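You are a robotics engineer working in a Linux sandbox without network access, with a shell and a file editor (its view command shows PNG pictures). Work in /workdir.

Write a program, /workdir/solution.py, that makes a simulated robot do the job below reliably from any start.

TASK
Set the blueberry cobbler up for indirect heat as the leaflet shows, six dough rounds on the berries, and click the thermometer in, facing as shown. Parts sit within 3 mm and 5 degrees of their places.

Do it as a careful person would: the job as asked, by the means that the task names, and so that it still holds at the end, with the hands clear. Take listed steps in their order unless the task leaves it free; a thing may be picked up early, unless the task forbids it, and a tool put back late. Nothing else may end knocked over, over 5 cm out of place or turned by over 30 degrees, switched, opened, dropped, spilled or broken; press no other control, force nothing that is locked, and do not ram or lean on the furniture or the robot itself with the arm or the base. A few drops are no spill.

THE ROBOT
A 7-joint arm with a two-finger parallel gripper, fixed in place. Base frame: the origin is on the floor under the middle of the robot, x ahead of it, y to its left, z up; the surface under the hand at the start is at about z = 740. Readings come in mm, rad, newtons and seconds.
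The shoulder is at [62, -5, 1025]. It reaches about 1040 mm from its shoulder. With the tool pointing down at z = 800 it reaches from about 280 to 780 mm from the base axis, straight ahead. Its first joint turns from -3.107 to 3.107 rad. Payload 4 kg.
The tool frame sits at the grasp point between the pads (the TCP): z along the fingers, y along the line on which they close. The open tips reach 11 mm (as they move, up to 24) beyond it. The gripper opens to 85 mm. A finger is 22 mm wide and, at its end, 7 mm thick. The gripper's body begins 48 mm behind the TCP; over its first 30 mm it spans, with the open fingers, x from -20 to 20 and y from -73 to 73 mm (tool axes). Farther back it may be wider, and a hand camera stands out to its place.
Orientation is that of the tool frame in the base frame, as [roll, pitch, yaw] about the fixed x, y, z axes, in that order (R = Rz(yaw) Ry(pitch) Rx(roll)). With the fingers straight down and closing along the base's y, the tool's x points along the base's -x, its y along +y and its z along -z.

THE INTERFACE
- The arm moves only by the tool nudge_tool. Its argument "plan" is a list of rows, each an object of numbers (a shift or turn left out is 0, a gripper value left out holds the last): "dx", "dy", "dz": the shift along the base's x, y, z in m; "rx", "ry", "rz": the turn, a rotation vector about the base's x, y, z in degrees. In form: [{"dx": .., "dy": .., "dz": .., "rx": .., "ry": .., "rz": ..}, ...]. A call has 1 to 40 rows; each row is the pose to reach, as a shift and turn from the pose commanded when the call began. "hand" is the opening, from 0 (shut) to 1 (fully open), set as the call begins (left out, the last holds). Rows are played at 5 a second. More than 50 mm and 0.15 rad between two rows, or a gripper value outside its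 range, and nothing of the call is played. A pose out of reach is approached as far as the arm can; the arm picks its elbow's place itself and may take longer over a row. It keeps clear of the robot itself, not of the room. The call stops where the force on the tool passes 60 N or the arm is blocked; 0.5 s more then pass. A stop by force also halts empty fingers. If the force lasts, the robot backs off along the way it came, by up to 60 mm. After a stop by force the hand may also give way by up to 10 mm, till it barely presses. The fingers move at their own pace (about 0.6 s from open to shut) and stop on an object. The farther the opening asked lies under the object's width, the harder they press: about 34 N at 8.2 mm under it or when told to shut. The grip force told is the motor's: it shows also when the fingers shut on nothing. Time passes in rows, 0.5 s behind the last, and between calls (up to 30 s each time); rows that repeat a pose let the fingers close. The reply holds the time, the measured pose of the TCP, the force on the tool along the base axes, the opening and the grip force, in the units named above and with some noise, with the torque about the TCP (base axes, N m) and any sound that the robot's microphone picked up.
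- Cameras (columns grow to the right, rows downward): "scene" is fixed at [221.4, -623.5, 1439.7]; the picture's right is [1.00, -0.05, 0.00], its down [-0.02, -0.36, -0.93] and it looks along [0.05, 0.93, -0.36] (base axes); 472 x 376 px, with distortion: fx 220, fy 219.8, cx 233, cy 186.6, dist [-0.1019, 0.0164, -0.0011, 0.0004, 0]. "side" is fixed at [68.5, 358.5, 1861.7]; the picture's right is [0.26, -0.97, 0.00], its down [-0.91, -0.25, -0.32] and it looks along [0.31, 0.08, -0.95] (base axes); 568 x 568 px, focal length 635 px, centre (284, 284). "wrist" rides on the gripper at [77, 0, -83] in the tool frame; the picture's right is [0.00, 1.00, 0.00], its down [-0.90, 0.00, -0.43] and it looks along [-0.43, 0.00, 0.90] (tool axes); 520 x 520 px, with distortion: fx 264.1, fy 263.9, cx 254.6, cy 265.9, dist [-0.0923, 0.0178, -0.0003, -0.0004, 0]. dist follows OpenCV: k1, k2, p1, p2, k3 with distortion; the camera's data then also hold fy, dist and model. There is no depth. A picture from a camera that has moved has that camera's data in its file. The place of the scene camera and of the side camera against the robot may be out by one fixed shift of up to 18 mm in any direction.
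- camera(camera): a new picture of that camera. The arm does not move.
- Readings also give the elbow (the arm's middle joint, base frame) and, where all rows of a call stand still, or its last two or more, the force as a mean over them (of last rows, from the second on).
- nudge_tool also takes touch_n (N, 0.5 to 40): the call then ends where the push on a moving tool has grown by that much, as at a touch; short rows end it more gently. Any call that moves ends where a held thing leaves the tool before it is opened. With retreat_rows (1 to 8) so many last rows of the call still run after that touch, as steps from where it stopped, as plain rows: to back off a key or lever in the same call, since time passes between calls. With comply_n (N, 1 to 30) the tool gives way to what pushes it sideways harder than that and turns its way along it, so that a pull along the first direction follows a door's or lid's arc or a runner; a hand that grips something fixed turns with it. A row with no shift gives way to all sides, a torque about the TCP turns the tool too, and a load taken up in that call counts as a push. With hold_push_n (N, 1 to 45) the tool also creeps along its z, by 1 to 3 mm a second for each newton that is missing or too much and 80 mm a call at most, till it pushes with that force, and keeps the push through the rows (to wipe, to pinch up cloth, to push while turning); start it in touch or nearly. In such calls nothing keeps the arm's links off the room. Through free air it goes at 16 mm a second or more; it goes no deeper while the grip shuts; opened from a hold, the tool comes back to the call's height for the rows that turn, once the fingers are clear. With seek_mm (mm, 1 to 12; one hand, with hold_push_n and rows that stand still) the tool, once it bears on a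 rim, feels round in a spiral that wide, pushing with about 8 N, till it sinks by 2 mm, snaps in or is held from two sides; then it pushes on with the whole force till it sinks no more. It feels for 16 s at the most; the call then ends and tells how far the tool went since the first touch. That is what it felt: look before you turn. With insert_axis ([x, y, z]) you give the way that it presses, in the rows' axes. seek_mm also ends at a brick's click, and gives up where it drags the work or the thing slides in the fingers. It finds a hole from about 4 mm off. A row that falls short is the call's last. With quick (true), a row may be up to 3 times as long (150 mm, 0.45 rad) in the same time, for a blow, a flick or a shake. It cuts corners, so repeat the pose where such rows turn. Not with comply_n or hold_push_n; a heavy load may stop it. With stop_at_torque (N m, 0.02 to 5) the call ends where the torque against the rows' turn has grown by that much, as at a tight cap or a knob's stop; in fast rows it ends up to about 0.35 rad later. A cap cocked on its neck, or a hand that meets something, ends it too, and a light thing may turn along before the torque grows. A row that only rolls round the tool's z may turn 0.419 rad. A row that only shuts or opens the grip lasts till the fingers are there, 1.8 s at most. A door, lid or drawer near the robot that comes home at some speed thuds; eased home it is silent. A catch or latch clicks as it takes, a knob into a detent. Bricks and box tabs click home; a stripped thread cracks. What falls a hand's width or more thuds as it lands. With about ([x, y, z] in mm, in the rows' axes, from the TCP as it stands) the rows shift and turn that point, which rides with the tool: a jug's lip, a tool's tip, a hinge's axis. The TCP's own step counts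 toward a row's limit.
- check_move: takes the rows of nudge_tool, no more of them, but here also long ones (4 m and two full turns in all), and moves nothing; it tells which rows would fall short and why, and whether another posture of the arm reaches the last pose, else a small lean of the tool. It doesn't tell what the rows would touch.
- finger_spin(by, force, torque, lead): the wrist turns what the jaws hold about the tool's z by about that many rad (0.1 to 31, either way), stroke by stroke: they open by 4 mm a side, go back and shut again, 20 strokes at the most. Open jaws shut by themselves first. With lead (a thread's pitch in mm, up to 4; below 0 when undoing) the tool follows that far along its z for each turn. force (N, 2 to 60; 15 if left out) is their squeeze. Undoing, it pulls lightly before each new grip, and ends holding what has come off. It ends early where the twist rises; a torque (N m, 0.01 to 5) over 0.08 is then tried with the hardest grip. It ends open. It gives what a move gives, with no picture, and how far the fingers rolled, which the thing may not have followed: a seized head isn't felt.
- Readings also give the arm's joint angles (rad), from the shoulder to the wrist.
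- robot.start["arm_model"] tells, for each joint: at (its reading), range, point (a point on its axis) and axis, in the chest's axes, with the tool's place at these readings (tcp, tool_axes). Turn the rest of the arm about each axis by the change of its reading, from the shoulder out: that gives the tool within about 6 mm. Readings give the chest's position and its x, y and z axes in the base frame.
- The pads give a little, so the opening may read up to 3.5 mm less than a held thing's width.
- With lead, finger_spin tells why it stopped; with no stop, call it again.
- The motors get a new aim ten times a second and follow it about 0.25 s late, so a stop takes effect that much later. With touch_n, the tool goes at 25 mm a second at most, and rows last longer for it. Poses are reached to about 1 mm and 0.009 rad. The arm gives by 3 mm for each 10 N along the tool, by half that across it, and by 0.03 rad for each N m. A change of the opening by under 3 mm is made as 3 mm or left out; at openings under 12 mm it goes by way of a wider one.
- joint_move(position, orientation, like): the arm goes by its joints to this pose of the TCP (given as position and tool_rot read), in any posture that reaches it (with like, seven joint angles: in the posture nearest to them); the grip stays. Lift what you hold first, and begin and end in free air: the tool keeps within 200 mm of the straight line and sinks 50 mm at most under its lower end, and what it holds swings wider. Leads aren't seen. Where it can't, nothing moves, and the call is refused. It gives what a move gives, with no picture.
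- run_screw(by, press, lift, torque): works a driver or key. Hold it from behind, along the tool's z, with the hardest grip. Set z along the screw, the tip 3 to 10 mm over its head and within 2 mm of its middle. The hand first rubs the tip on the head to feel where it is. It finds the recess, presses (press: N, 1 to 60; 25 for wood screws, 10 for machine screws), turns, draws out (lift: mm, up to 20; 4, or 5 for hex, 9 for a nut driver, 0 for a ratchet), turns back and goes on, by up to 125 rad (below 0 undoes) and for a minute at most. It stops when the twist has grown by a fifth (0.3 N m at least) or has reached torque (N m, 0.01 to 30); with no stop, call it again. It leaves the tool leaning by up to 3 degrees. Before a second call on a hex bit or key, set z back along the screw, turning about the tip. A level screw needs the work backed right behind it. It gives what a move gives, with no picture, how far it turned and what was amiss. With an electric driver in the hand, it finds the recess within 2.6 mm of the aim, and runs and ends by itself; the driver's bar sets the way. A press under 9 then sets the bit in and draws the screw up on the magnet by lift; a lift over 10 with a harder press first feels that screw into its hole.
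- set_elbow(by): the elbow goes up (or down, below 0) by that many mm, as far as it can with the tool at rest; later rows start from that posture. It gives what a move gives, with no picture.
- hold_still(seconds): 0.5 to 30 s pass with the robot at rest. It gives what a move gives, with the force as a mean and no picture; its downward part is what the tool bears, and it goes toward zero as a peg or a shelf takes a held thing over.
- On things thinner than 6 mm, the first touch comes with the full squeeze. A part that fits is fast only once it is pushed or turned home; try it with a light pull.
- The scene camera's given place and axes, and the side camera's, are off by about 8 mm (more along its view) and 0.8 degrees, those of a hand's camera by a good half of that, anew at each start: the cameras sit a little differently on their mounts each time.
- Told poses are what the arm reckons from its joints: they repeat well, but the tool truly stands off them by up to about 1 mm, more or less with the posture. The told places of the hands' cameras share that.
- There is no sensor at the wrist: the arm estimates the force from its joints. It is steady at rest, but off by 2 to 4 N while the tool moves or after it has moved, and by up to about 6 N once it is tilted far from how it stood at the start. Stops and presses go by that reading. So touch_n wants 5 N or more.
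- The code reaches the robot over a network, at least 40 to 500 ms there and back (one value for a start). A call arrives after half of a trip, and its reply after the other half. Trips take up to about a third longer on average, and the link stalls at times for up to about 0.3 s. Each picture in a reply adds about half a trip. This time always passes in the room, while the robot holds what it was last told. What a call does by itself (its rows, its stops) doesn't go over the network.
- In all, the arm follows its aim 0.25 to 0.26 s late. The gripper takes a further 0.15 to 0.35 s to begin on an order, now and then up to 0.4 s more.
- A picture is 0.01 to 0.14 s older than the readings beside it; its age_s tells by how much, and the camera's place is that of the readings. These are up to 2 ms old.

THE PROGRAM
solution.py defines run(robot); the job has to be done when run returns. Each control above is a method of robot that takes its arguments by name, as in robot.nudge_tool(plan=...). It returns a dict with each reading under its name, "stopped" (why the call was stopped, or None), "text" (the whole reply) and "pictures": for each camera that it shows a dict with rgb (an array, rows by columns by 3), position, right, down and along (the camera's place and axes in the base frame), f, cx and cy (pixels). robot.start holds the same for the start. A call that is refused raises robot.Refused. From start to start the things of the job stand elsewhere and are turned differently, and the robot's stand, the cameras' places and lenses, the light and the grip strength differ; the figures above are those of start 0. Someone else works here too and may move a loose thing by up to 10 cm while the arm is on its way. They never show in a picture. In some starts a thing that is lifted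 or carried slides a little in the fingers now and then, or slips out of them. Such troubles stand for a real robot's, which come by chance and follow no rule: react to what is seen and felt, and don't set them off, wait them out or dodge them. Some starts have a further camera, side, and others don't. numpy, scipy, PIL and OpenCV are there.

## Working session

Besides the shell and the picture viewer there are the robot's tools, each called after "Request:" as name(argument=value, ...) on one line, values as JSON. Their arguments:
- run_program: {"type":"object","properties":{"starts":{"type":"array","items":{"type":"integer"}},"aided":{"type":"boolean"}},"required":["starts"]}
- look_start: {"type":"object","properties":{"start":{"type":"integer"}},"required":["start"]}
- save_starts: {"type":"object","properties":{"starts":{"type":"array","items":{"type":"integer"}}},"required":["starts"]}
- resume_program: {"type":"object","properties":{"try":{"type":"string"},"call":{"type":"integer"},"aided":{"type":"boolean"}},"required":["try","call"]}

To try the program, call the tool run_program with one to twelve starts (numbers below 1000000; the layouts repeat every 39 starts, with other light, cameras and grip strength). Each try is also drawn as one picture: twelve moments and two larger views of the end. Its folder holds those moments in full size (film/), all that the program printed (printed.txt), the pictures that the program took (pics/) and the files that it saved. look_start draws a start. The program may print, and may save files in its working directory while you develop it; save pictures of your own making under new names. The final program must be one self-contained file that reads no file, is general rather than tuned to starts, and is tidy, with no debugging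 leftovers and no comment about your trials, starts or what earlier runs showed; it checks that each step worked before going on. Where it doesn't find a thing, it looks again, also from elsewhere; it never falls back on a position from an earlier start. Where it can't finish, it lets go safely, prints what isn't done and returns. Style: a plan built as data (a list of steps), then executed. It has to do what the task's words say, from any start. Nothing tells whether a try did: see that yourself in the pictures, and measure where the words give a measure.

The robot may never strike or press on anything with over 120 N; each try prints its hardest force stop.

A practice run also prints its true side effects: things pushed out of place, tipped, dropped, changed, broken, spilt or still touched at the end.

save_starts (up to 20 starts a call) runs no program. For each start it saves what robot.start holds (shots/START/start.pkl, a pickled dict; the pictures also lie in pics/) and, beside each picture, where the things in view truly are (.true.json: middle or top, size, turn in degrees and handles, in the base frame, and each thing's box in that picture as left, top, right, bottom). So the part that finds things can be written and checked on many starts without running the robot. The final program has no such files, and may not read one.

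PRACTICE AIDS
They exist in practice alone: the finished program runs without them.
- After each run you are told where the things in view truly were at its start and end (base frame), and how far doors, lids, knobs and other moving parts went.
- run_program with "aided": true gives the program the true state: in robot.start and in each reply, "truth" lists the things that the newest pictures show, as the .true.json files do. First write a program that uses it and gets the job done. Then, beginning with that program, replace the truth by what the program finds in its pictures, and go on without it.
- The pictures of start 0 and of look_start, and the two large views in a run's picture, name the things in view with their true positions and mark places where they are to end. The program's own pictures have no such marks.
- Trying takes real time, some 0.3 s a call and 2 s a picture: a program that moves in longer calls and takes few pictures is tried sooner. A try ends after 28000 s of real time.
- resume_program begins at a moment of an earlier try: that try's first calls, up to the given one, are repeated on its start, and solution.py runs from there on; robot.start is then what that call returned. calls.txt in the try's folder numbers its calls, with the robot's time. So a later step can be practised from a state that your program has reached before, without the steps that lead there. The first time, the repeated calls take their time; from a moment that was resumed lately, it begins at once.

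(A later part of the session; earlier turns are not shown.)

```bash
cd /workdir && cat src/p1_geometry.py src/p2_vision.py
```

```text
"""Sets the blueberry cobbler up for indirect heat, as the leaflet shows.

Lengths are in mm and angles in degrees (joint angles in rad). A pose is a 4 x 4 matrix in the base frame.
"""
import re
from collections import namedtuple
from contextlib import suppress
from functools import lru_cache, partial
from itertools import cycle, product
from operator import attrgetter, itemgetter

import cv2
import numpy as np
from scipy import fft
from scipy.optimize import least_squares
from scipy.spatial.transform import Rotation


# ---------------------------------------------------------------------------------------------------- geometry

def vec(*values):
    return np.array(values, float)


UP = vec(0, 0, 1)


def unit(v):
    return v / (np.linalg.norm(v, axis=-1, keepdims=True) + 1e-12)


def wrap(angle):
    return (angle + 180) % 360 - 180


def both_ways(angle):
    """The short and the long way round to turn by an angle."""
    return wrap(angle), wrap(angle) - 360 * np.sign(wrap(angle))


def heading(v):
    return np.degrees(np.arctan2(v[1], v[0]))


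def shift(x=0., y=0., z=0.):
    pose = np.eye(4)
    pose[:3, 3] = x, y, z
    return pose


def turn(axis, angle):
    """A turn about "x", "y", "z" or a vector."""
    axis = np.eye(3)["xyz".index(axis)] if isinstance(axis, str) else unit(axis)
    pose = np.eye(4)
    pose[:3, :3] = cv2.Rodrigues(axis * np.radians(angle))[0]
    return pose


def twist(step):
    """The pose made of a shift (three values) and a rotation vector in degrees (three more)."""
    pose = shift(*step[:3])
    pose[:3, :3] = cv2.Rodrigues(np.radians(step[3:]))[0]
    return pose


def about(point, pose):
    """The motion `pose`, carried out about `point`."""
    return shift(*point) @ pose @ shift(*-point)


def inverse(pose):
    return np.linalg.inv(pose)


def apply(pose, points):
    return np.asarray(points, float) @ pose[:3, :3].T + pose[:3, 3]


def place(pose):
    return pose[:3, 3]


def yaw(pose):
    return heading(pose[:3, 0])


def tilt(pose):
    return np.degrees(np.arccos(np.clip(pose[2, 2], -1, 1)))


def level(pose):
    return shift(*place(pose)) @ turn("z", yaw(pose))


def rotation_between(a, b):
    """The rotation vector, in degrees about the base's axes, that turns pose a to pose b."""
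    return Rotation.from_matrix(b[:3, :3] @ a[:3, :3].T).as_rotvec(degrees=True)


def gap(a, b):
    """Distance and angle between two poses."""
    return np.linalg.norm(place(a) - place(b)), np.linalg.norm(rotation_between(a, b))


def blend(a, b, share):
    pose = twist(np.r_[0, 0, 0, rotation_between(a, b) * share]) @ a
    pose[:3, 3] = place(a) + (place(b) - place(a)) * share
    return pose


# ---------------------------------------------------------------------------------------------------- the robot

SHOULDER = vec(60, 0, 1024.8)
UPPER_ARM, FOREARM, WRIST_TO_TCP = 420.8, 314.3, 309.5
FULL_OPENING = 85.
CAMERA_TILT = 25.5
CAMERA = shift(77, 0, -83) @ turn("y", -CAMERA_TILT) @ turn("z", 90)


def bearing(point):
    return heading(point - SHOULDER)


def joints_for(tool):
    """The joint angles for a tool pose, with the elbow straight up."""
    w = place(tool) - WRIST_TO_TCP * tool[:3, 2] - SHOULDER
    q1 = np.arctan2(w[1], w[0])
    q4 = np.arccos(np.clip((w @ w - UPPER_ARM ** 2 - FOREARM ** 2) / (2 * UPPER_ARM * FOREARM), -1, 1))
    q2 = np.arctan2(np.hypot(w[0], w[1]), w[2]) - np.arctan2(FOREARM * np.sin(q4), UPPER_ARM + FOREARM * np.cos(q4))
    m = (turn("z", np.degrees(q1)) @ turn("y", np.degrees(q2 + q4))).T @ tool @ turn("z", 180)
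    return vec(q1, q2, 0, q4, -np.arctan2(m[1, 2], m[0, 2]), np.arccos(np.clip(m[2, 2], -1, 1)),
               -np.arctan2(m[2, 1], -m[2, 0]))


def tool_at(joints):
    q = np.degrees(joints)
    return (shift(*SHOULDER) @ turn("z", q[0]) @ turn("y", q[1]) @ shift(z=UPPER_ARM) @ turn("z", -q[2])
            @ turn("y", q[3]) @ shift(z=FOREARM) @ turn("z", -q[4]) @ turn("y", q[5]) @ turn("z", 180 - q[6])
            @ shift(z=WRIST_TO_TCP))


def ease(tool):
    """How far, in rad, the arm stays from the ends of its comfortable range at this pose. Below 0: out of reach."""
    q = joints_for(tool)
    return min(q[3] - .4, 2.45 - q[3], 2.0 - abs(q[4]), q[5] - .2, 1.98 - q[5], 2.8 - abs(q[6]))


def hand(towards, lean=0.):
    """The tool pointing down with its camera on the side `towards`, the fingers leaning that way by `lean`."""
    return turn("z", towards) @ turn("y", -lean) @ turn("x", 180)


def fingertip(opening):
    """How far the fingertips reach beyond the TCP."""
    return 10.3 + 57.15 * (np.sqrt(1 - ((opening / 2 - 5) / 57.15) ** 2) - .755)


def finger_sections(opening):
    """Cross-sections of a finger and its linkage: z, half the width in x, inner y and outer y."""
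    y, z = opening / 2, fingertip(opening)
    return np.array([(z, 11, y, y + 7), (z - 3.6, 11, y, y + 7), (z - 10, 11, y, y + 13.5), (z - 32, 11, y, y + 14),
                     (z - 38, 14, y, y + 17), (z - 56, 14, y - 4, y + 31), (-62, 20, 0, y / 2 + 52), (-78, 20, 0, 45)])


# ---------------------------------------------------------------------------------------------------- pictures

def warmth(rgb):
    return 250 * (rgb[..., :1] - rgb[..., 2:]) / (rgb.sum(-1, keepdims=True) + 40)


CUES = {
    "dark": lambda rgb: -rgb.mean(-1, keepdims=True),
    "bright": lambda rgb: rgb[..., :2].mean(-1, keepdims=True),
    "steel": lambda rgb: 2 * rgb[..., 2:],
    "dough": lambda rgb: rgb @ np.float32([[-.8], [2.1], [-.9]]),
    "warm": warmth,
    "blue": lambda rgb: -warmth(rgb),
    "any": lambda rgb: rgb / 3 ** .5,
}
AXES = (1, 0), (0, 1)


def sample(image, pixels):
    """The picture's values at any array of pixel places; channels make the last axis."""
    flat = pixels.reshape(-1, pixels.shape[-2], 2).astype(np.float32)
    values = cv2.remap(image, flat, None, cv2.INTER_LINEAR, borderMode=cv2.BORDER_REPLICATE)
    return values.reshape(*pixels.shape[:-1], -1)


class Shot:
    """A picture of the wrist camera. `mount` is how the camera truly sits, against its told pose."""

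    def __init__(self, picture, opening, mount):
        self.rgb = np.asarray(picture["rgb"], np.float32)
        self.focal = vec(picture["f"], picture.get("fy", picture["f"]))
        self.centre = vec(picture["cx"], picture["cy"])
        self.distortion = vec(*picture.get("dist", np.zeros(5)))
        self.told = shift(*picture["position"])
        self.told[:3, :3] = Rotation.from_matrix(np.c_[picture["right"], picture["down"], picture["along"]]).as_matrix()
        self.tool = self.told @ inverse(CAMERA)
        self.opening = opening
        self.cues, self.slopes = {}, {}
        self.seat(mount)

    def seat(self, mount):
        """Takes on the camera's mount (None while unknown) and masks the hand out."""
        self.pose = self.told if mount is None else self.told @ mount
        self.eye = place(self.pose)
        self.free = np.zeros(self.rgb.shape[:2], np.uint8)
        self.free[5:-5, 5:-5] = 1
        rim = 56 if mount is None else 9
        blocks = [[(x, y, z) for x in (-24, 24) for y in (-40, 40) for z in (-48, -70)]]
        sections = finger_sections(self.opening)[:-1]
        for side in (-1, 1):
            for pair in zip(sections, sections[1:]):
                blocks.append([(x * half, side * y, z) for z, half, *ys in pair for y in ys for x in (-1, 1)])
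        for block in blocks:
            hull = cv2.convexHull(self.project(apply(self.tool, block)).astype(np.int32))
            cv2.fillConvexPoly(self.free, hull, 0)
            cv2.polylines(self.free, [hull], True, 0, rim)

    def project(self, points):
        c = (points - self.eye) @ self.pose[:3, :3]
        x, y = (c[..., i] / np.maximum(c[..., 2], 1) for i in (0, 1))
        k1, k2, p1, p2, k3 = self.distortion
        r2 = np.minimum(x * x + y * y, 4)
        g = 1 + r2 * (k1 + r2 * (k2 + r2 * k3))
        return self.centre + self.focal * np.stack([x * g + 2 * p1 * x * y + p2 * (r2 + 2 * x * x),
                                                    y * g + 2 * p2 * x * y + p1 * (r2 + 2 * y * y)], -1)

    def rays(self, pixels):
        """The lines of sight through pixels, in the camera's axes."""
        flat = ((pixels - self.centre) / self.focal).reshape(-1, 1, 2)
        ideal = cv2.undistortPointsIter(flat, np.eye(3), self.distortion, None, None, (3, 30, 1e-9))[:, 0]
        return unit(np.c_[ideal, np.ones(len(ideal))])

    def shows(self, pixels):
        column, row = (np.clip(pixels[..., i], 0, self.free.shape[1 - i] - 1).astype(int) for i in (0, 1))
        return self.free[row, column] > 0

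    def colours(self, points):
        """The colours of those of the points that are in view."""
        pixels = self.project(points)
        return sample(self.rgb, pixels)[self.shows(pixels)]

    def cue(self, name):
        if name not in self.cues:
            self.cues[name] = cv2.GaussianBlur(CUES[name](self.rgb), (0, 0), .6)
        return self.cues[name]

    def slope(self, cue, pixels, normals):
        """How steeply the cue falls along `normals`; for "any", how steeply the colour changes."""
        if cue not in self.slopes:
            self.slopes[cue] = [cv2.Sobel(self.cue(cue), cv2.CV_32F, *order, scale=-1 / 8) for order in AXES]
        fall = sum(sample(self.slopes[cue][i], pixels) * normals[:, None, i, None] for i in (0, 1))
        return np.linalg.norm(fall, axis=-1) if cue == "any" else fall[..., 0]


# ---------------------------------------------------------------------------------------------------- shapes

# Points along a part's edges, each with the edge's direction and the way outwards, in which the `cue` falls. A `rib`
# of that half-width falls on both sides. The edge is only seen where the line of sight, outwards over upwards, has
# a slope within `view`.
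Edges = namedtuple("Edges", "points along outward cue rib view")
# A shape's `edges` are a list of those, or a function that gives the list for the place of the eye.
Shape = namedtuple("Shape", "name edges size symmetry")
ALWAYS, FROM_INSIDE = (-np.inf, np.inf), (-np.inf, 0)


def line(a, b, cue, rib=0., view=ALWAYS, spacing=6.):
    a, b = vec(*a), vec(*b)
    count = max(2, int(np.linalg.norm(b - a) / spacing))
    along = np.tile(unit(b - a), (count, 1))
    points = a + (b - a) * ((np.arange(count) + .5) / count)[:, None]
    return Edges(points, along, unit(np.cross(along, UP)), cue, rib, view)


def arc(centre, radius, cue, rib=0., view=ALWAYS, span=(0, 360), spacing=2.):
    count = max(2, int(np.radians(span[1] - span[0]) * radius / spacing))
    angle = np.radians(span[0] + (span[1] - span[0]) * (np.arange(count) + .5) / count)
    outward = np.c_[np.cos(angle), np.sin(angle), 0 * angle]
    return Edges(vec(*centre) + radius * outward, np.cross(UP, outward), outward, cue, rib, view)


def join(*pieces):
    return Edges(*(np.vstack([piece[i] for piece in pieces]) for i in range(3)), *pieces[0][3:])


def outline(a, b, z, corner, *style):
    """A rectangle of half-sizes a and b with round corners."""
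    pieces = []
    for k, (x, y) in enumerate([(a, b), (b, a)] * 2):
        quarter = turn("z", 90 * k)
        pieces.append(line(*apply(quarter, [(x, corner - y, z), (x, y - corner, z)]), *style, spacing=4.))
        if corner:
            middle = apply(quarter, (x - corner, y - corner, z))
            pieces.append(arc(middle, corner, *style, span=(90 * k, 90 * k + 90), spacing=4.))
    return join(*pieces)


ROUND_BODY = np.vstack([arc((0, 0, z), radius, "dough").points for z, radius in ((-10, 21.3), (2, 22.6), (10, 20.5))])


def round_edges(eye):
    """The edges that a dough round shows to the eye: its silhouette, and where a face meets the side."""
    flat = unit(ROUND_BODY - eye) @ np.linalg.svd(eye[None])[2][1:].T
    ring = cv2.convexHull(flat.astype(np.float32), returnPoints=False)[:, 0]
    ring = np.r_[ring, ring[0]]
    run = np.r_[0, np.cumsum(np.linalg.norm(np.diff(flat[ring], axis=0), axis=1))]
    points = np.stack([np.interp(np.linspace(0, run[-1], 61)[1:], run, values) for values in ROUND_BODY[ring].T], 1)
    edges = [Edges(points, unit(np.roll(points, 1, 0) - np.roll(points, -1, 0)), unit(points), "dough", 0, ALWAYS)]
    if abs(unit(eye)[2]) > .5:
        z, radius = (10, 19.95) if eye[2] > 0 else (-10, 20.65)
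        edges.append(arc((0, 0, z), radius, "bright", 0, (.15, np.inf)))
    return edges


GRATE_TOP, SOCKET_TOP = 18., 34.
SOCKET_PLACE = vec(130.5, -78, SOCKET_TOP)
GRATE = Shape("grate", [
    outline(145.7, 95.9, 16.6, 0, "dark", 0, FROM_INSIDE),
    join(*[line((x, -62, 17.6), (x, 62, 17.6), "steel", 4.5, spacing=12.) for x in np.arange(-6, 7) * 20.1]),
], (146, 96, 26), 180)
SOCKET = Shape("socket", [arc((0, 0, 0), 10.3, "any", spacing=1.5), arc((0, 0, -2.2), 3.3, "dark", spacing=.8)],
               (11, 11, 0), 0)
SHIELD = Shape("heat shield", [
    outline(112.2, 77.2, 19.6, 9, "warm", 0, FROM_INSIDE),
    outline(113.5, 78.5, 19.8, 10, "bright", 1.1),
], (115, 80, 20), 180)
TRIVET = Shape("trivet", [
    outline(107, 72, 25.2, 0, "any", 1.4),
    join(*[line((x, -66, 28.2), (x, 66, 28.2), "any", 1.3, spacing=8.) for x in np.arange(-4, 5) * 22]),
], (110, 75, 30), 180)
DISH = Shape("dish", [
    outline(91, 62.7, 48.7, 21, "blue", 2.6),
    join(*[line((x, -14, 46), (x, 14, 46), "blue", 4., spacing=4.) for x in (-121, 121)],
         *[line((97 * s, y, 46), (110 * s, y, 46), "blue", 4., spacing=4.) for s in (-1, 1) for y in (-24, 24)]),
], (127, 65, 52), 180)
ROUND = Shape("dough round", round_edges, (22, 22, 10), 0)
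ROUND_FROM_AFAR = ROUND._replace(edges=[arc((0, 0, 9.5), 21, "dough")])
ROUND_ON_EDGE = Shape("round on its edge", [outline(11, 22, 0, 5, "dough")], (11, 22, 0), 180)
ROUND_FACE = ROUND._replace(edges=[arc((0, 0, 10), 20.9, "dough", 0, (-np.inf, -.22), spacing=1.),
                                   arc((0, 0, 10), 20.3, "bright", 0, (.15, np.inf), spacing=1.)])
DIAL = Shape("dial", [arc((0, 0, 7), 21.3, "any")], (23, 23, 7), 0)
STEM = [line((25, 0, 0), (34, 0, 0), "any", 3.8, spacing=.7), line((42, 0, 0), (51, 0, 0), "any", 2.8, spacing=.7),
        join(*[line((38, 4.5 * s, 1), (38, 7.5 * s, 1), "any", 2.3, spacing=.5) for s in (-1, 1)])]
THERMOMETER = Shape("thermometer", DIAL.edges + STEM, (54, 23, 7), 360)
COLLAR = [join(*[line(*[(x, 8 * side * np.sin(b), 8 * np.cos(b)) for b in (a, a + .2)], "any")
                 for side in (-1, 1) for a in np.arange(*span, .2)]) for x, span in ((39.5, (.4, 1.3)), (34.5, (1.9, 2.6)))]
TIP = join(*[line((52.5, 2.5 * side, 0), (55.3, .3 * side, 0), "any", spacing=.4) for side in (-1, 1)])
HELD_THERMOMETER = THERMOMETER._replace(edges=[arc((0, 0, 7), 21, "any", spacing=4.), *STEM[:2], *COLLAR, TIP])
BOARD = Shape("board", [outline(115, 65, 7.5, 0, "warm")], (115, 65, 8), 180)
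BLOCK = Shape("block", [outline(30, 30, 22, 0, "any"), arc((0, 0, 22), 4, "dark", spacing=1.5)], (30, 30, 22), 90)
SHEET = [(-210, 0, 0), (210, 0, 0), (210, 135, 265), (-210, 135, 265)]
LEAFLET = Shape("leaflet", [line(SHEET[i], SHEET[(i + 1) % 4], "steel", spacing=12.) for i in range(4)],
< truncated lines 356-388 >
...edges.along @ pose[:3, :3].T, edges.outward @ pose[:3, :3].T
    pixels = shot.project(points)
    way = unit(shot.project(points + along) - pixels)
    normals = np.c_[way[:, 1], -way[:, 0]]
    normals *= np.where(((shot.project(points + outward) - pixels) * normals).sum(1) < 0, -1, 1)[:, None]
    across = unit(np.cross(along, points - shot.eye))
    half = abs(((shot.project(points + edges.rib * across) - pixels) * normals).sum(1))[:, None]
    seen = shot.shows(pixels + normals * (half + 1)) & shot.shows(pixels - normals * (half + 1))
    seen &= ~hidden(shot.eye, points, blockers)
    sight = shot.eye - points
    slant = (sight * outward).sum(1) / (abs(sight @ pose[:3, 2]) + 1e-6)
    seen &= (edges.view[0] < slant) & (slant < edges.view[1])
    if not seen.any():
        return None
    pixels, normals, half = pixels[seen], normals[seen], half[seen]
    steps = np.arange(-reach - .5, reach + .6, .5)
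    strength = shot.slope(edges.cue, pixels[:, None] + normals[:, None] * (steps + half)[..., None], normals)
    if edges.rib:
        other = shot.slope(edges.cue, pixels[:, None] + normals[:, None] * (steps - half)[..., None], -normals)
        strength = (np.sqrt(np.maximum(strength, 0) + 1) + np.sqrt(np.maximum(other, 0) + 1)) ** 2 / 4 - 1
    peaks = (strength[:, 1:-1] >= strength[:, :-2]) & (strength[:, 1:-1] > strength[:, 2:])
    best = np.argmax(peaks * strength[:, 1:-1] / (1 + (steps[1:-1] / reach) ** 2), 1)
    rows = np.arange(len(best))
    left, top, right = (strength[rows, best + k] for k in range(3))
    offset = steps[best + 1] + np.clip(.25 * (left - right) / np.minimum(left - 2 * top + right, -1e-6), -.5, .5)
    weight = peaks[rows, best] * np.clip((top - 1.5) / 3, 0, 1)
    return Match(shot, edges.points[seen], normals, (pixels * normals).sum(1) + offset, weight)


def misses(matches, pose):
    return np.concatenate([(m.shot.project(apply(pose, m.points)) * m.normals).sum(1) - m.found for m in matches])


def fit(shape, shots, guess, freedom=FLAT, reach=6., blockers=(), pivot=None):
    """Moves a shape from `guess` onto its edges in the pictures. `freedom` tells how far it may be off: three shifts
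    and three turns, in its own frame or that of the `pivot`."""
    pivot = guess if pivot is None else pivot
    rest = inverse(pivot) @ guess
    step = np.zeros(6)
    while True:
        pose = pivot @ twist(step) @ rest
        matches = [match_edges(shot, edges, pose, reach, blockers) for shot in shots for edges in (
            shape.edges(apply(inverse(pose), shot.eye)) if callable(shape.edges) else shape.edges)]
        matches = [m for m in matches if m is not None]
        if not matches:
            return Sighting(guess, 0., np.inf)
        weight = np.concatenate([m.weight for m in matches])
        miss = misses(matches, pose)
        slopes = np.stack([misses(matches, pivot @ twist(step + .05 * e) @ rest) - miss for e in np.eye(6)], 1) / .05
        change = np.zeros(6)
        for _ in range(4):
            trust = weight / (1 + ((miss + slopes @ change) / (reach / 3.5)) ** 2) ** 2
            normal = slopes.T * trust @ slopes + np.diag(freedom ** -2.)
            change = -np.linalg.solve(normal, slopes.T @ (trust * miss) + step / freedom ** 2)
        step += change
        if reach <= 2:
            support = np.mean(weight * (abs(miss + slopes @ change) < 1))
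            doubt = np.sqrt(np.linalg.eigvalsh(np.linalg.inv(normal)[:3, :3]).max())
            return Sighting(pivot @ twist(step) @ rest, support, doubt)
        reach *= .8


def plan_view(shots, cue, plane, extent, cell):
    """The direction of the cue's edges, as complex numbers, on a grid in the x and y of the pose `plane`."""
    ticks = np.arange(-extent, extent, cell)
    grid = apply(plane, np.stack([*np.meshgrid(ticks, ticks), np.zeros((len(ticks),) * 2)], -1))
    total, weights = 0, 1e-9
    for shot in shots:
        pixels = shot.project(grid)
        image = cv2.GaussianBlur(sample(shot.cue(cue), pixels), (0, 0), .6)
        fall = -(cv2.Sobel(image, cv2.CV_32F, 1, 0) + 1j * cv2.Sobel(image, cv2.CV_32F, 0, 1)) / 8
        if cue == "any":
            fall = (fall ** 2).sum(-1)
        sharpness = apply(inverse(plane), shot.eye)[2] * 300 ** 2 / np.linalg.norm(grid - shot.eye, axis=-1) ** 3
        weight = shot.shows(pixels) * sharpness ** 2
        total = total + weight * fall / (abs(fall) + (16 if cue == "any" else 4))
        weights = weights + weight
    return total / weights


def search(shape, shots, plane, radius, count, taken=()):
    """The likeliest poses of a shape that lies on a plane, within `radius` of the origin of the pose `plane`, and not
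    in one of the `taken` places, given as (pose, size)."""
    cell = 3. if max(shape.size) > 80 else 2.
    extent = radius + np.hypot(*shape.size[:2]) + 10
    top = plane @ shift(z=shape.edges[0].points[0, 2])
    views = {cue: plan_view(shots, cue, top, extent, cell) for cue in {edges.cue for edges in shape.edges}}
    side = len(next(iter(views.values())))
    size = (fft.next_fast_len(side),) * 2
    spectra = {cue: fft.fft2(view.astype(np.complex64), size) for cue, view in views.items()}
    best, angles = np.full((side, side), -1.), np.zeros((side, side))
    for angle in np.arange(0, max(shape.symmetry, 1), 1.2 * np.degrees(cell / np.hypot(*shape.size[:2])) * 1.5):
        overlap = 0
        for edges in shape.edges:
            spin = np.exp(1j * np.radians(angle))
            points, outward = (spin * (v[:, 0] + 1j * v[:, 1]) for v in (edges.points, edges.outward))
            template = np.zeros(size, np.complex64)
            for way in (outward, -outward) if edges.rib else (outward,):
                cells = (points + edges.rib * way) / cell
                index = np.round(cells.imag).astype(int), np.round(cells.real).astype(int)
                np.add.at(template, index, (way ** 2 if edges.cue == "any" else way) / (2 if edges.rib else 1))
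            overlap = overlap + spectra[edges.cue] * np.conj(fft.fft2(template))
        score = fft.ifft2(overlap).real[:side, :side]
        angles[score > best] = angle
        best = np.maximum(best, score)
    x, y = np.meshgrid(*[np.arange(side) * cell - extent] * 2)
    best[np.hypot(x, y) > radius] = -1
    for pose, size in taken:
        local = apply(inverse(pose) @ plane, np.stack([x, y, 0 * x], -1))
        best[(abs(local[..., :2]) < vec(*size[:2]) + min(shape.size[:2]) / 2).all(-1)] = -1
    poses = []
    for _ in range(count):
        at = np.unravel_index(best.argmax(), best.shape)
        if best[at] <= 0:
            break
        poses.append(plane @ shift(x[at], y[at]) @ turn("z", angles[at]))
        best[np.hypot(x - x[at], y - y[at]) < 15] = -1
    return poses


def best_shots(shots, shape, pose, count):
    """The shots that show a shape at this pose largest and most complete."""
    points = apply(pose, shape.edges[0].points)

    def worth(shot):
        sight = shot.eye - place(pose)
        return shot.shows(shot.project(points)).mean() ** 3 * sight[2] / np.linalg.norm(sight) ** 3
    return sorted(shots, key=worth, reverse=True)[:count]


def best_fit(shape, shots, guesses, *how):
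    return max((fit(shape, shots, guess, *how) for guess in guesses), key=attrgetter("support"), default=UNSEEN)


def fit_grate(shape, shots, centre, radius, freedom):
    """Finds the grate near `centre`. A fit may catch on the next bar or the frame's inner edge, so it tries those."""
    best = best_fit(shape, shots, search(shape, shots, shift(*centre), radius, 4), freedom)
    while best.pose is not None:
        guesses = [best.pose @ shift(x, y) for x, y in product((-20, 0, 20), (-10, 0, 10)) if x or y]
        other = best_fit(shape, shots, guesses, freedom)
        if other.support < best.support + .02:
            break
        best = other
    return best


def fit_round(shots, guess, sides):
    """Fits a round with one of these sides up. One that doesn't fit well at once may lean in any direction."""
    best = fit(ROUND, shots, guess, LOOSE * NO_SPIN)
    if not .4 < best.support < .9 or STEEP < tilt(guess) < 180 - STEEP:
        return best
    upright = shift(*place(best.pose)) @ turn("z", yaw(guess))
    leans = [upright, *(upright @ turn(turn("z", angle)[:3, 0], 20) for angle in range(0, 360, 45))]
    other = best_fit(ROUND, shots, [lean @ side for lean in leans for side in sides], LOOSE * NO_SPIN, 4.)
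    return other if other.support > best.support + .02 else best


def shows_underside(shots, pose):
    """Whether a round that lies flat is upside down: its underside is a little wider than its top."""
    wider = []
    for shot in shots:
        face = fit(ROUND_FACE, [shot], pose, FLAT * NO_SPIN, 3.).pose
        pixel = np.linalg.norm(shot.eye - place(face)) / shot.focal[0]
        matches = [match_edges(shot, edges, face, 2.5) for edges in ROUND_FACE.edges]
        wider += [-pixel * np.median(misses([m], face)[m.weight > .5]) for m in matches if m and m.weight.sum() > 6]
    return len(wider) > 1 and np.mean(wider) > .13


def true_side_up(shots, pose, before):
    """Which way up a fallen round is: told by its face where it lies flat, by how it was before where it stands."""
    upright = pose if tilt(pose) < 90 else pose @ UPSIDE_DOWN
    if tilt(upright) < 1:
        over = shows_underside(shots, upright)
    else:
        over = tilt(upright) > STEEP and upright[:3, 2] @ before[:3, 2] < 0
    return upright @ UPSIDE_DOWN if over else upright


def tumbled(shape, shots, foot, radius):
    """Likely poses of a large part that has fallen and may lean on something, near a point on the table."""
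    sightings = []
    for height, slope in product((15, 35, 55, 75), (0, 12, 24, 36)):
        for angle in np.linspace(0, 360, max(slope // 2, 1), endpoint=False):
            plane = shift(*foot + height * UP) @ turn(turn("z", angle)[:3, 0], slope)
            sightings += [fit(shape, shots, guess, LOOSE, 8.) for guess in search(shape, shots[:1], plane, radius, 1)]
    sightings.sort(key=attrgetter("support"), reverse=True)
    return [fit(shape, shots, sighting.pose, LOOSE, 12.).pose for sighting in sightings[:10]]


def tumbled_rounds(shots, foot, radius, heights):
    """Likely poses of a round that has fallen and may stand on its edge or lean on something."""
    poses = []
    for plane in (shift(*foot + height * UP) for height in heights):
        poses += [pose @ turn("y", angle) for pose in search(ROUND_ON_EDGE, shots, plane, radius, 8)
                  for angle in (60, 90, -60)]
        poses += search(ROUND_FROM_AFAR, shots, plane, radius, 8)
    return [pose for pose in poses if any(is_dough(shot, pose) for shot in shots)]


def top_colours(shot, pose, height, radius):
    rings = [arc((0, 0, height), radius * share, "any", spacing=1.).points for share in (.25, .5, .75, 1)]
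    return shot.colours(apply(pose, np.vstack(rings)))


def is_dough(shot, pose):
    """Whether the top is pale yellow, or as nearly so as it can look where the picture is burnt out."""
    colours = top_colours(shot, shift(*place(pose)), 10 * abs(pose[2, 2]), 12)
    if not len(colours):
        return False
    red, green, blue = np.median(colours, 0)
    return green - blue > (2 if green > 253 else .05 * green) and red - green < .6 * (green - blue)


def shows_print(shot, pose):
    """Whether the thermometer's side that the pose calls its top is the printed one rather than the plain back."""
    grey = top_colours(shot, pose, 7, 16).mean(1)
    return np.percentile(abs(np.diff(grey)), 93) > .08 * np.median(grey)


def plain_discs(shot, radius, height):
    """Poses that a plain disc at about this height would have, if it were one of the smooth ovals in the picture."""
    image = cv2.GaussianBlur(shot.rgb, (0, 0), .8)
    rough = np.linalg.norm([cv2.Sobel(image, cv2.CV_32F, *order, scale=1 / 8) for order in AXES], axis=(0, 3))
    poses = []
    for limit in (2.5, 5):
        smooth = cv2.morphologyEx(np.uint8(rough < limit) * shot.free, cv2.MORPH_OPEN, np.ones((3, 3), np.uint8))
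        for contour in cv2.findContours(smooth, cv2.RETR_LIST, cv2.CHAIN_APPROX_NONE)[0]:
            if not 40 < len(contour) < 400:
                continue
            rays = shot.rays(contour[:, 0].astype(float)) @ shot.pose[:3, :3].T
            sight = unit(rays.mean(0))
            far = (height - shot.eye[2]) / sight[2]
            if not 0 < far < 600:
                continue
            u = unit(np.cross(sight, (1, 0, 0)))
            v = np.cross(sight, u)
            flat = far * rays / (rays @ sight)[:, None] @ np.c_[u, v]
            (x, y), axes, angle = cv2.fitEllipse(flat.astype(np.float32))
            aligned = np.exp(-1j * np.radians(angle)) * (flat - (x, y)) @ (1, 1j)
            ragged = np.std(2 * np.hypot(aligned.real / axes[0], aligned.imag / axes[1]))
            minor, major = vec(*axes) + 4 * far / shot.focal[0]
            if ragged > .08 or abs(major / 2 / radius - 1) > .15:
                continue
            aside = (u * np.cos(np.radians(angle)) + v * np.sin(np.radians(angle))) * np.sqrt(major ** 2 - minor ** 2)
            poses += [shift(*shot.eye + far * sight + x * u + y * v)
                      @ turn(np.cross(UP, normal), np.degrees(np.arccos(normal[2])))
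                      for normal in (unit(side * aside - minor * sight) for side in (-1, 1)) if normal[2] > .6]
    return poses


def aim_stem(shots, dial):
    """Turns a lying thermometer about its dial to where the stem shows best, and tells how well it shows."""
    poses = np.array([dial @ turn("z", a) @ turn("y", b) for a in range(0, 360, 3) for b in (-8, 0, 8)])
    if tilt(dial) > 22:
        poses = poses[poses[:, 2, 0] > .85 * np.sin(np.radians(tilt(dial)))]
    total = 0
    for shot in shots:
        contrasts = []
        for edges in STEM:
            points = edges.points @ poses[:, :3, :3].transpose(0, 2, 1) + poses[:, None, :3, 3]
            along = edges.along @ poses[:, :3, :3].transpose(0, 2, 1)
            aside = unit(np.cross(along, points - shot.eye)) * (edges.rib + 2.2)
            middle, left, right = (sample(shot.rgb, shot.project(points + k * aside)) for k in (0, 1, -1))
            ridge = np.maximum(((middle - left) * (middle - right)).sum(-1), 0) ** .5
            contrast = np.minimum(3 * ridge / ((middle + left + right).mean(-1) + 1), .6)
            contrasts.append((contrast * shot.shows(shot.project(points))).mean(1))
        total = total + np.mean(np.sqrt(contrasts), 0) ** 2 / len(shots)
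    return poses[total.argmax()], total.max()


def fit_thermometer(shots, guess):
    """Fits a lying thermometer: the dial first, then the stem."""
    dial = fit(DIAL, shots, guess, vec(10, 10, 5, 5, 5, .01), 5.)
    pose, stem = aim_stem(shots, dial.pose)
    whole = fit(THERMOMETER, shots, pose, vec(10, 10, 5, 2, 2, 5), 3.)
    return whole._replace(support=(dial.support + whole.support) / 2 * min(stem / .25, 1))
```

```bash
cd /workdir && sed -n 190,232p src/p2_vision.py; cat src/p2z_calib.py src/p3_room.py src/p4_arm.py
```

```text
BOARD = Shape("board", [outline(115, 65, 7.5, 0, "warm")], (115, 65, 8), 180)
BLOCK = Shape("block", [outline(30, 30, 22, 0, "any"), arc((0, 0, 22), 4, "dark", spacing=1.5)], (30, 30, 22), 90)
SHEET = [(-210, 0, 0), (210, 0, 0), (210, 135, 265), (-210, 135, 265)]
LEAFLET = Shape("leaflet", [line(SHEET[i], SHEET[(i + 1) % 4], "steel", spacing=12.) for i in range(4)],
                (210, 30, 265), 360)
LEAFLET_FOOT = LEAFLET._replace(edges=LEAFLET.edges[:1])


# ---------------------------------------------------------------------------------------------------- finding things

# `support` is the share of the edge in view that the pictures bear out, `doubt` the worst error to expect of the place.
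Sighting = namedtuple("Sighting", "pose support doubt")
UNSEEN = Sighting(None, 0., np.inf)
Match = namedtuple("Match", "shot points normals found weight")

FLAT = vec(30, 30, .01, .01, .01, 15)
LEVEL = vec(30, 30, 10, .01, .01, 15)
LOOSE = vec(30, 30, 10, 15, 15, 15)
NO_SPIN = vec(1, 1, 1, 1, 1, .001)
AS_IT_IS, UPSIDE_DOWN = np.eye(4), turn("x", 180)
STEEP = 40.


def hidden(eye, points, blockers):
    """Which of the points lie behind the top of one of the blockers, given as (pose, size)."""
    behind = np.zeros(len(points), bool)
    for pose, (a, b, top) in blockers:
        start, ends = apply(inverse(pose), eye), apply(inverse(pose), points)
        share = (top - start[2]) / np.minimum(ends[:, 2] - start[2], -1e-6)
        cross = start + (ends - start) * share[:, None]
        behind |= (share < 1) & (abs(cross[:, 0]) < a + 2) & (abs(cross[:, 1]) < b + 2)
    return behind


def match_edges(shot, edges, pose, reach, blockers=()):
    """Looks for each edge point in the picture, up to `reach` pixels to either side of where it should be."""
    points, along, outward = apply(pose, edges.points), edges.along @ pose[:3, :3].T, edges.outward @ pose[:3, :3].T
    pixels = shot.project(points)
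    way = unit(shot.project(points + along) - pixels)
    normals = np.c_[way[:, 1], -way[:, 0]]
    normals *= np.where(((shot.project(points + outward) - pixels) * normals).sum(1) < 0, -1, 1)[:, None]
    across = unit(np.cross(along, points - shot.eye))
    half = abs(((shot.project(points + edges.rib * across) - pixels) * normals).sum(1))[:, None]


# ---------------------------------------------------------------------------------------------------- the camera's mount

def common_features(shots):
    """Features seen in two shots: the numbers of the shots and the lines of sight in each."""
    sift, matcher, features, pairs = cv2.SIFT_create(900, contrastThreshold=.02, enable_precise_upscale=True), cv2.BFMatcher(), {}, []
    for i, shot in enumerate(shots):
        keys, looks = sift.detectAndCompute(shot.rgb.mean(-1).astype(np.uint8), shot.free)
        if len(keys) < 10:
            continue
        rays = shot.rays(np.array([key.pt for key in keys]))
        for j, (other_rays, other_looks) in features.items():
            pairs += [(i, j, rays[m.queryIdx], other_rays[m.trainIdx])
                      for m, second in matcher.knnMatch(looks, other_looks, 2) if m.distance < .7 * second.distance]
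        features[i] = rays, looks
    return [np.array(column) for column in zip(*pairs)]


def find_mount(shots):
    """How the camera sits on the hand, from what several shots have in common."""
    first, second, rays_a, rays_b = common_features(shots)
    told = np.array([shot.told for shot in shots])

    def crossings(poses, use):
        """By how many pixels each pair of lines of sight misses, how far off the nearer end is, and at what angle."""
        i, j = first[use], second[use]
        a, b = np.einsum("nij,nj->ni", poses[i, :3, :3], rays_a[use]), np.einsum("nij,nj->ni", poses[j, :3, :3], rays_b[use])
        base, normal = poses[j, :3, 3] - poses[i, :3, 3], np.cross(a, b)
        sine = np.linalg.norm(normal, axis=1) + 1e-9
        far_a, far_b = ((np.cross(base, ray) * normal).sum(1) / sine ** 2 for ray in (b, a))
        return (base * normal).sum(1) / sine / (np.hypot(far_a, far_b) + 1e-9) * shots[0].focal[0], np.minimum(far_a, far_b), sine

    miss, far, sine = crossings(told, slice(None))
    use = np.flatnonzero((abs(miss) < 20) & (far > 100) & (far < 900) & (sine > .1))
    step = np.zeros(6)
    for scale in (5, 2, 1):
        step = least_squares(lambda s: crossings(told @ twist(s), use)[0], step, loss="cauchy", f_scale=scale).x
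    use = use[abs(crossings(told @ twist(step), use)[0]) < 1.2]
    use = use[::len(use) // 2500 + 1]

    def errors(x):
        """Each told pose may itself be slightly off: x holds the mount and then six values a shot."""
        slips = np.array([twist(slip * vec(.5, .5, .5, .05, .05, .05)) for slip in x[6:].reshape(-1, 6)])
        return np.r_[np.tanh(2 * crossings(told @ slips @ twist(x[:6]), use)[0]), x[6:], x[:6] / vec(8, 8, 8, 1, 1, 1)]
    return twist(least_squares(errors, np.r_[step, np.zeros(6 * len(shots))], max_nfev=15).x[:6])


# ---------------------------------------------------------------------------------------------------- room to move

# A box with round upright corners; with a `wall`, only a ring of that thickness.
Solid = namedtuple("Solid", "pose half corner wall")


def slab(a, b, bottom, top, corner=0., wall=0., at=(0, 0)):
    return Solid(shift(*at, (bottom + top) / 2), vec(a, b, (top - bottom) / 2), corner, wall)


def posed(pose, solids):
    return [solid._replace(pose=pose @ solid.pose) for solid in solids]


def box_distance(excess):
    return np.linalg.norm(np.maximum(excess, 0), axis=-1) + np.minimum(excess.max(-1), 0)


def distance(solid, points):
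    """How far the points lie outside a solid; inside it, below 0."""
    excess = abs((points - place(solid.pose)) @ solid.pose[:3, :3]) - solid.half
    sideways = box_distance(excess[..., :2] + solid.corner) - solid.corner
    if solid.wall:
        sideways = abs(sideways + solid.wall / 2) - solid.wall / 2
    return box_distance(np.stack([sideways, excess[..., 2]], -1))


def clearances(points, solids, horizon=60.):
    """The least distance of the points from each of the solids, as far as the horizon."""
    points = points.reshape(-1, 3)
    gaps = []
    for solid in solids:
        reach = abs(solid.pose[:3, :3]) @ solid.half + horizon
        near = points[(abs(points - place(solid.pose)) < reach).all(1)]
        gaps.append(min(distance(solid, near).min(), horizon) if len(near) else horizon)
    return np.array(gaps)


def surface(solids, spacing):
    """Points all over the outside of the solids."""
    clouds = []
    for solid in solids:
        ticks = [np.linspace(-half, half, int(np.ceil(2 * half / spacing)) + 1) for half in solid.half]
        points = np.stack(np.meshgrid(*ticks), -1).reshape(-1, 3)
        points = points[(abs(points) > solid.half - 1e-6).any(1)]
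        inner = np.clip(points[:, :2], solid.corner - solid.half[:2], solid.half[:2] - solid.corner)
        beyond = points[:, :2] - inner
        points[:, :2] = inner + unit(beyond) * np.minimum(np.linalg.norm(beyond, axis=1, keepdims=True), solid.corner)
        clouds.append(apply(solid.pose, points))
    return np.vstack(clouds)


HAND_BODY = surface([slab(46, 46, -350, -78, 46), slab(21, 17, -115, -77, at=(82, 0)),
                     slab(20, 20, -130, -85, at=(-37, 0)), slab(40, 46, -180, -125, 15, at=(40, 0))], 24)


@lru_cache
def hand_points(opening):
    """Points all over the hand, in the tool's frame."""
    sections = finger_sections(opening)
    sections = np.vstack([sections, (sections[1:] + sections[:-1]) / 2])
    return np.vstack([HAND_BODY, [(x * half, side * y, z) for z, half, *ys in sections for y in np.linspace(*ys, 3)
                                  for x in (-1, -.5, 0, .5, 1) for side in (-1, 1)]])


def swept(poses, points):
    return np.array([apply(pose, points) for pose in poses])


def backed(tool, by):
    """The tool drawn back as nearly upwards as it can go without the pads moving across their faces."""
    closing = tool[:3, 1]
    return shift(*by * unit(UP - closing[2] * closing)) @ tool


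def risk(tool, opening, solids):
    """How awkward and tight it is to work at this pose: infinite where it is out of reach or the hand won't fit."""
    slack = min(ease(tool), ease(backed(tool, 60)))
    if slack < -.2:
        return np.inf
    gaps = clearances(apply(tool, hand_points(opening)), solids, 25.)
    if gaps.min() < 0:
        return np.inf
    return np.exp(-gaps / 3).sum() + .3 * np.exp(-slack / .1) + .02 * abs(joints_for(tool)[6])


# ---------------------------------------------------------------------------------------------------- the arm

class Trouble(Exception):
    """Something didn't go as planned. The step may be tried again."""


ROW_KEYS = "dx", "dy", "dz", "rx", "ry", "rz"
ROWS_A_SECOND, MOST_ROWS, TURN_SPEED = 5, 40, 38.


class Arm:
    def __init__(self, robot):
        self.robot = robot
        self.mount = None
        self.clicked = False
        self.read(robot.start)

    def read(self, reply):
        self.reply = reply
        self.pose = shift(*reply["position"])
        self.pose[:3, :3] = Rotation.from_euler("xyz", reply["tool_rot"]).as_matrix()
        self.joints = vec(*reply["joint angles"])
        self.opening = reply["opening"]
        self.clicked |= bool(re.search(r"^heard.*(snap|click)", reply["text"], re.MULTILINE))

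    def shoot(self):
        reply = self.robot.camera(camera="wrist")
        shot = Shot(reply["pictures"]["wrist"], self.opening, self.mount)
        dev_shot(self, reply, shot)  #dev
        return shot

    def nudge(self, poses, **options):
        """Plays the poses as rows and tells whether they ran to their end."""
        rows = [np.r_[(place(pose) - place(self.pose)) / 1000, rotation_between(self.pose, pose)] for pose in poses]
        self.read(self.robot.nudge_tool(plan=[dict(zip(ROW_KEYS, map(float, row))) for row in rows], **options))
        dev_nudge(self, poses, options)  #dev
        return not self.reply["stopped"] and "out of reach" not in self.reply["text"]

    def follow(self, poses, speed=200., **options):
        """Goes through the poses, starting and stopping gently, and tells whether it got to the last."""
        poses = [self.pose, *poses]
        legs = [gap(a, b) for a, b in zip(poses, poses[1:])]
        clock = np.cumsum([0] + [max(length / speed, angle / TURN_SPEED, 1e-3) for length, angle in legs])
        needed = 1.5 * ROWS_A_SECOND * clock[-1]
        calls = int(np.ceil(needed / (MOST_ROWS - 1)))
        beats = np.linspace(0, 1, int(np.ceil(needed / calls)) + 1)[1:]
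        for call in range(calls):
            times = (call + beats ** 2 * (3 - 2 * beats)) / calls * clock[-1]
            marks = np.minimum(np.interp(times, clock, range(len(poses))), len(legs) - 1e-9)
            rows = [blend(poses[int(mark)], poses[int(mark) + 1], mark % 1) for mark in marks]
            if not self.nudge(rows + rows[-1:], **options):
                return False
        return True

    def go(self, *poses, speed=200., **options):
        if not self.follow(poses, speed, **options):
            raise Trouble(f"the arm stopped short ({self.reply['stopped'] or 'out of reach'})")

    def swing(self, goal):
        """Goes by the joints to the posture with the elbow straight up."""
        joints = joints_for(goal)
        angles = Rotation.from_matrix(goal[:3, :3]).as_euler("xyz")
        try:
            self.read(self.robot.joint_move(position=place(goal).tolist(), orientation=angles.tolist(),
                                            like=joints.tolist()))
        except self.robot.Refused:
            log("joint_move refused", place(goal), joints)  #dev
            self.go(*[tool_at(q) for q in np.linspace(self.joints, joints, 30)[1:]])
        if gap(self.pose, goal)[0] > 15:
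            raise Trouble("the arm didn't get where it was sent")

    def set_opening(self, opening):
        for _ in range(3):
            if self.nudge([self.pose] * 3, hand=opening / FULL_OPENING):
                break
```

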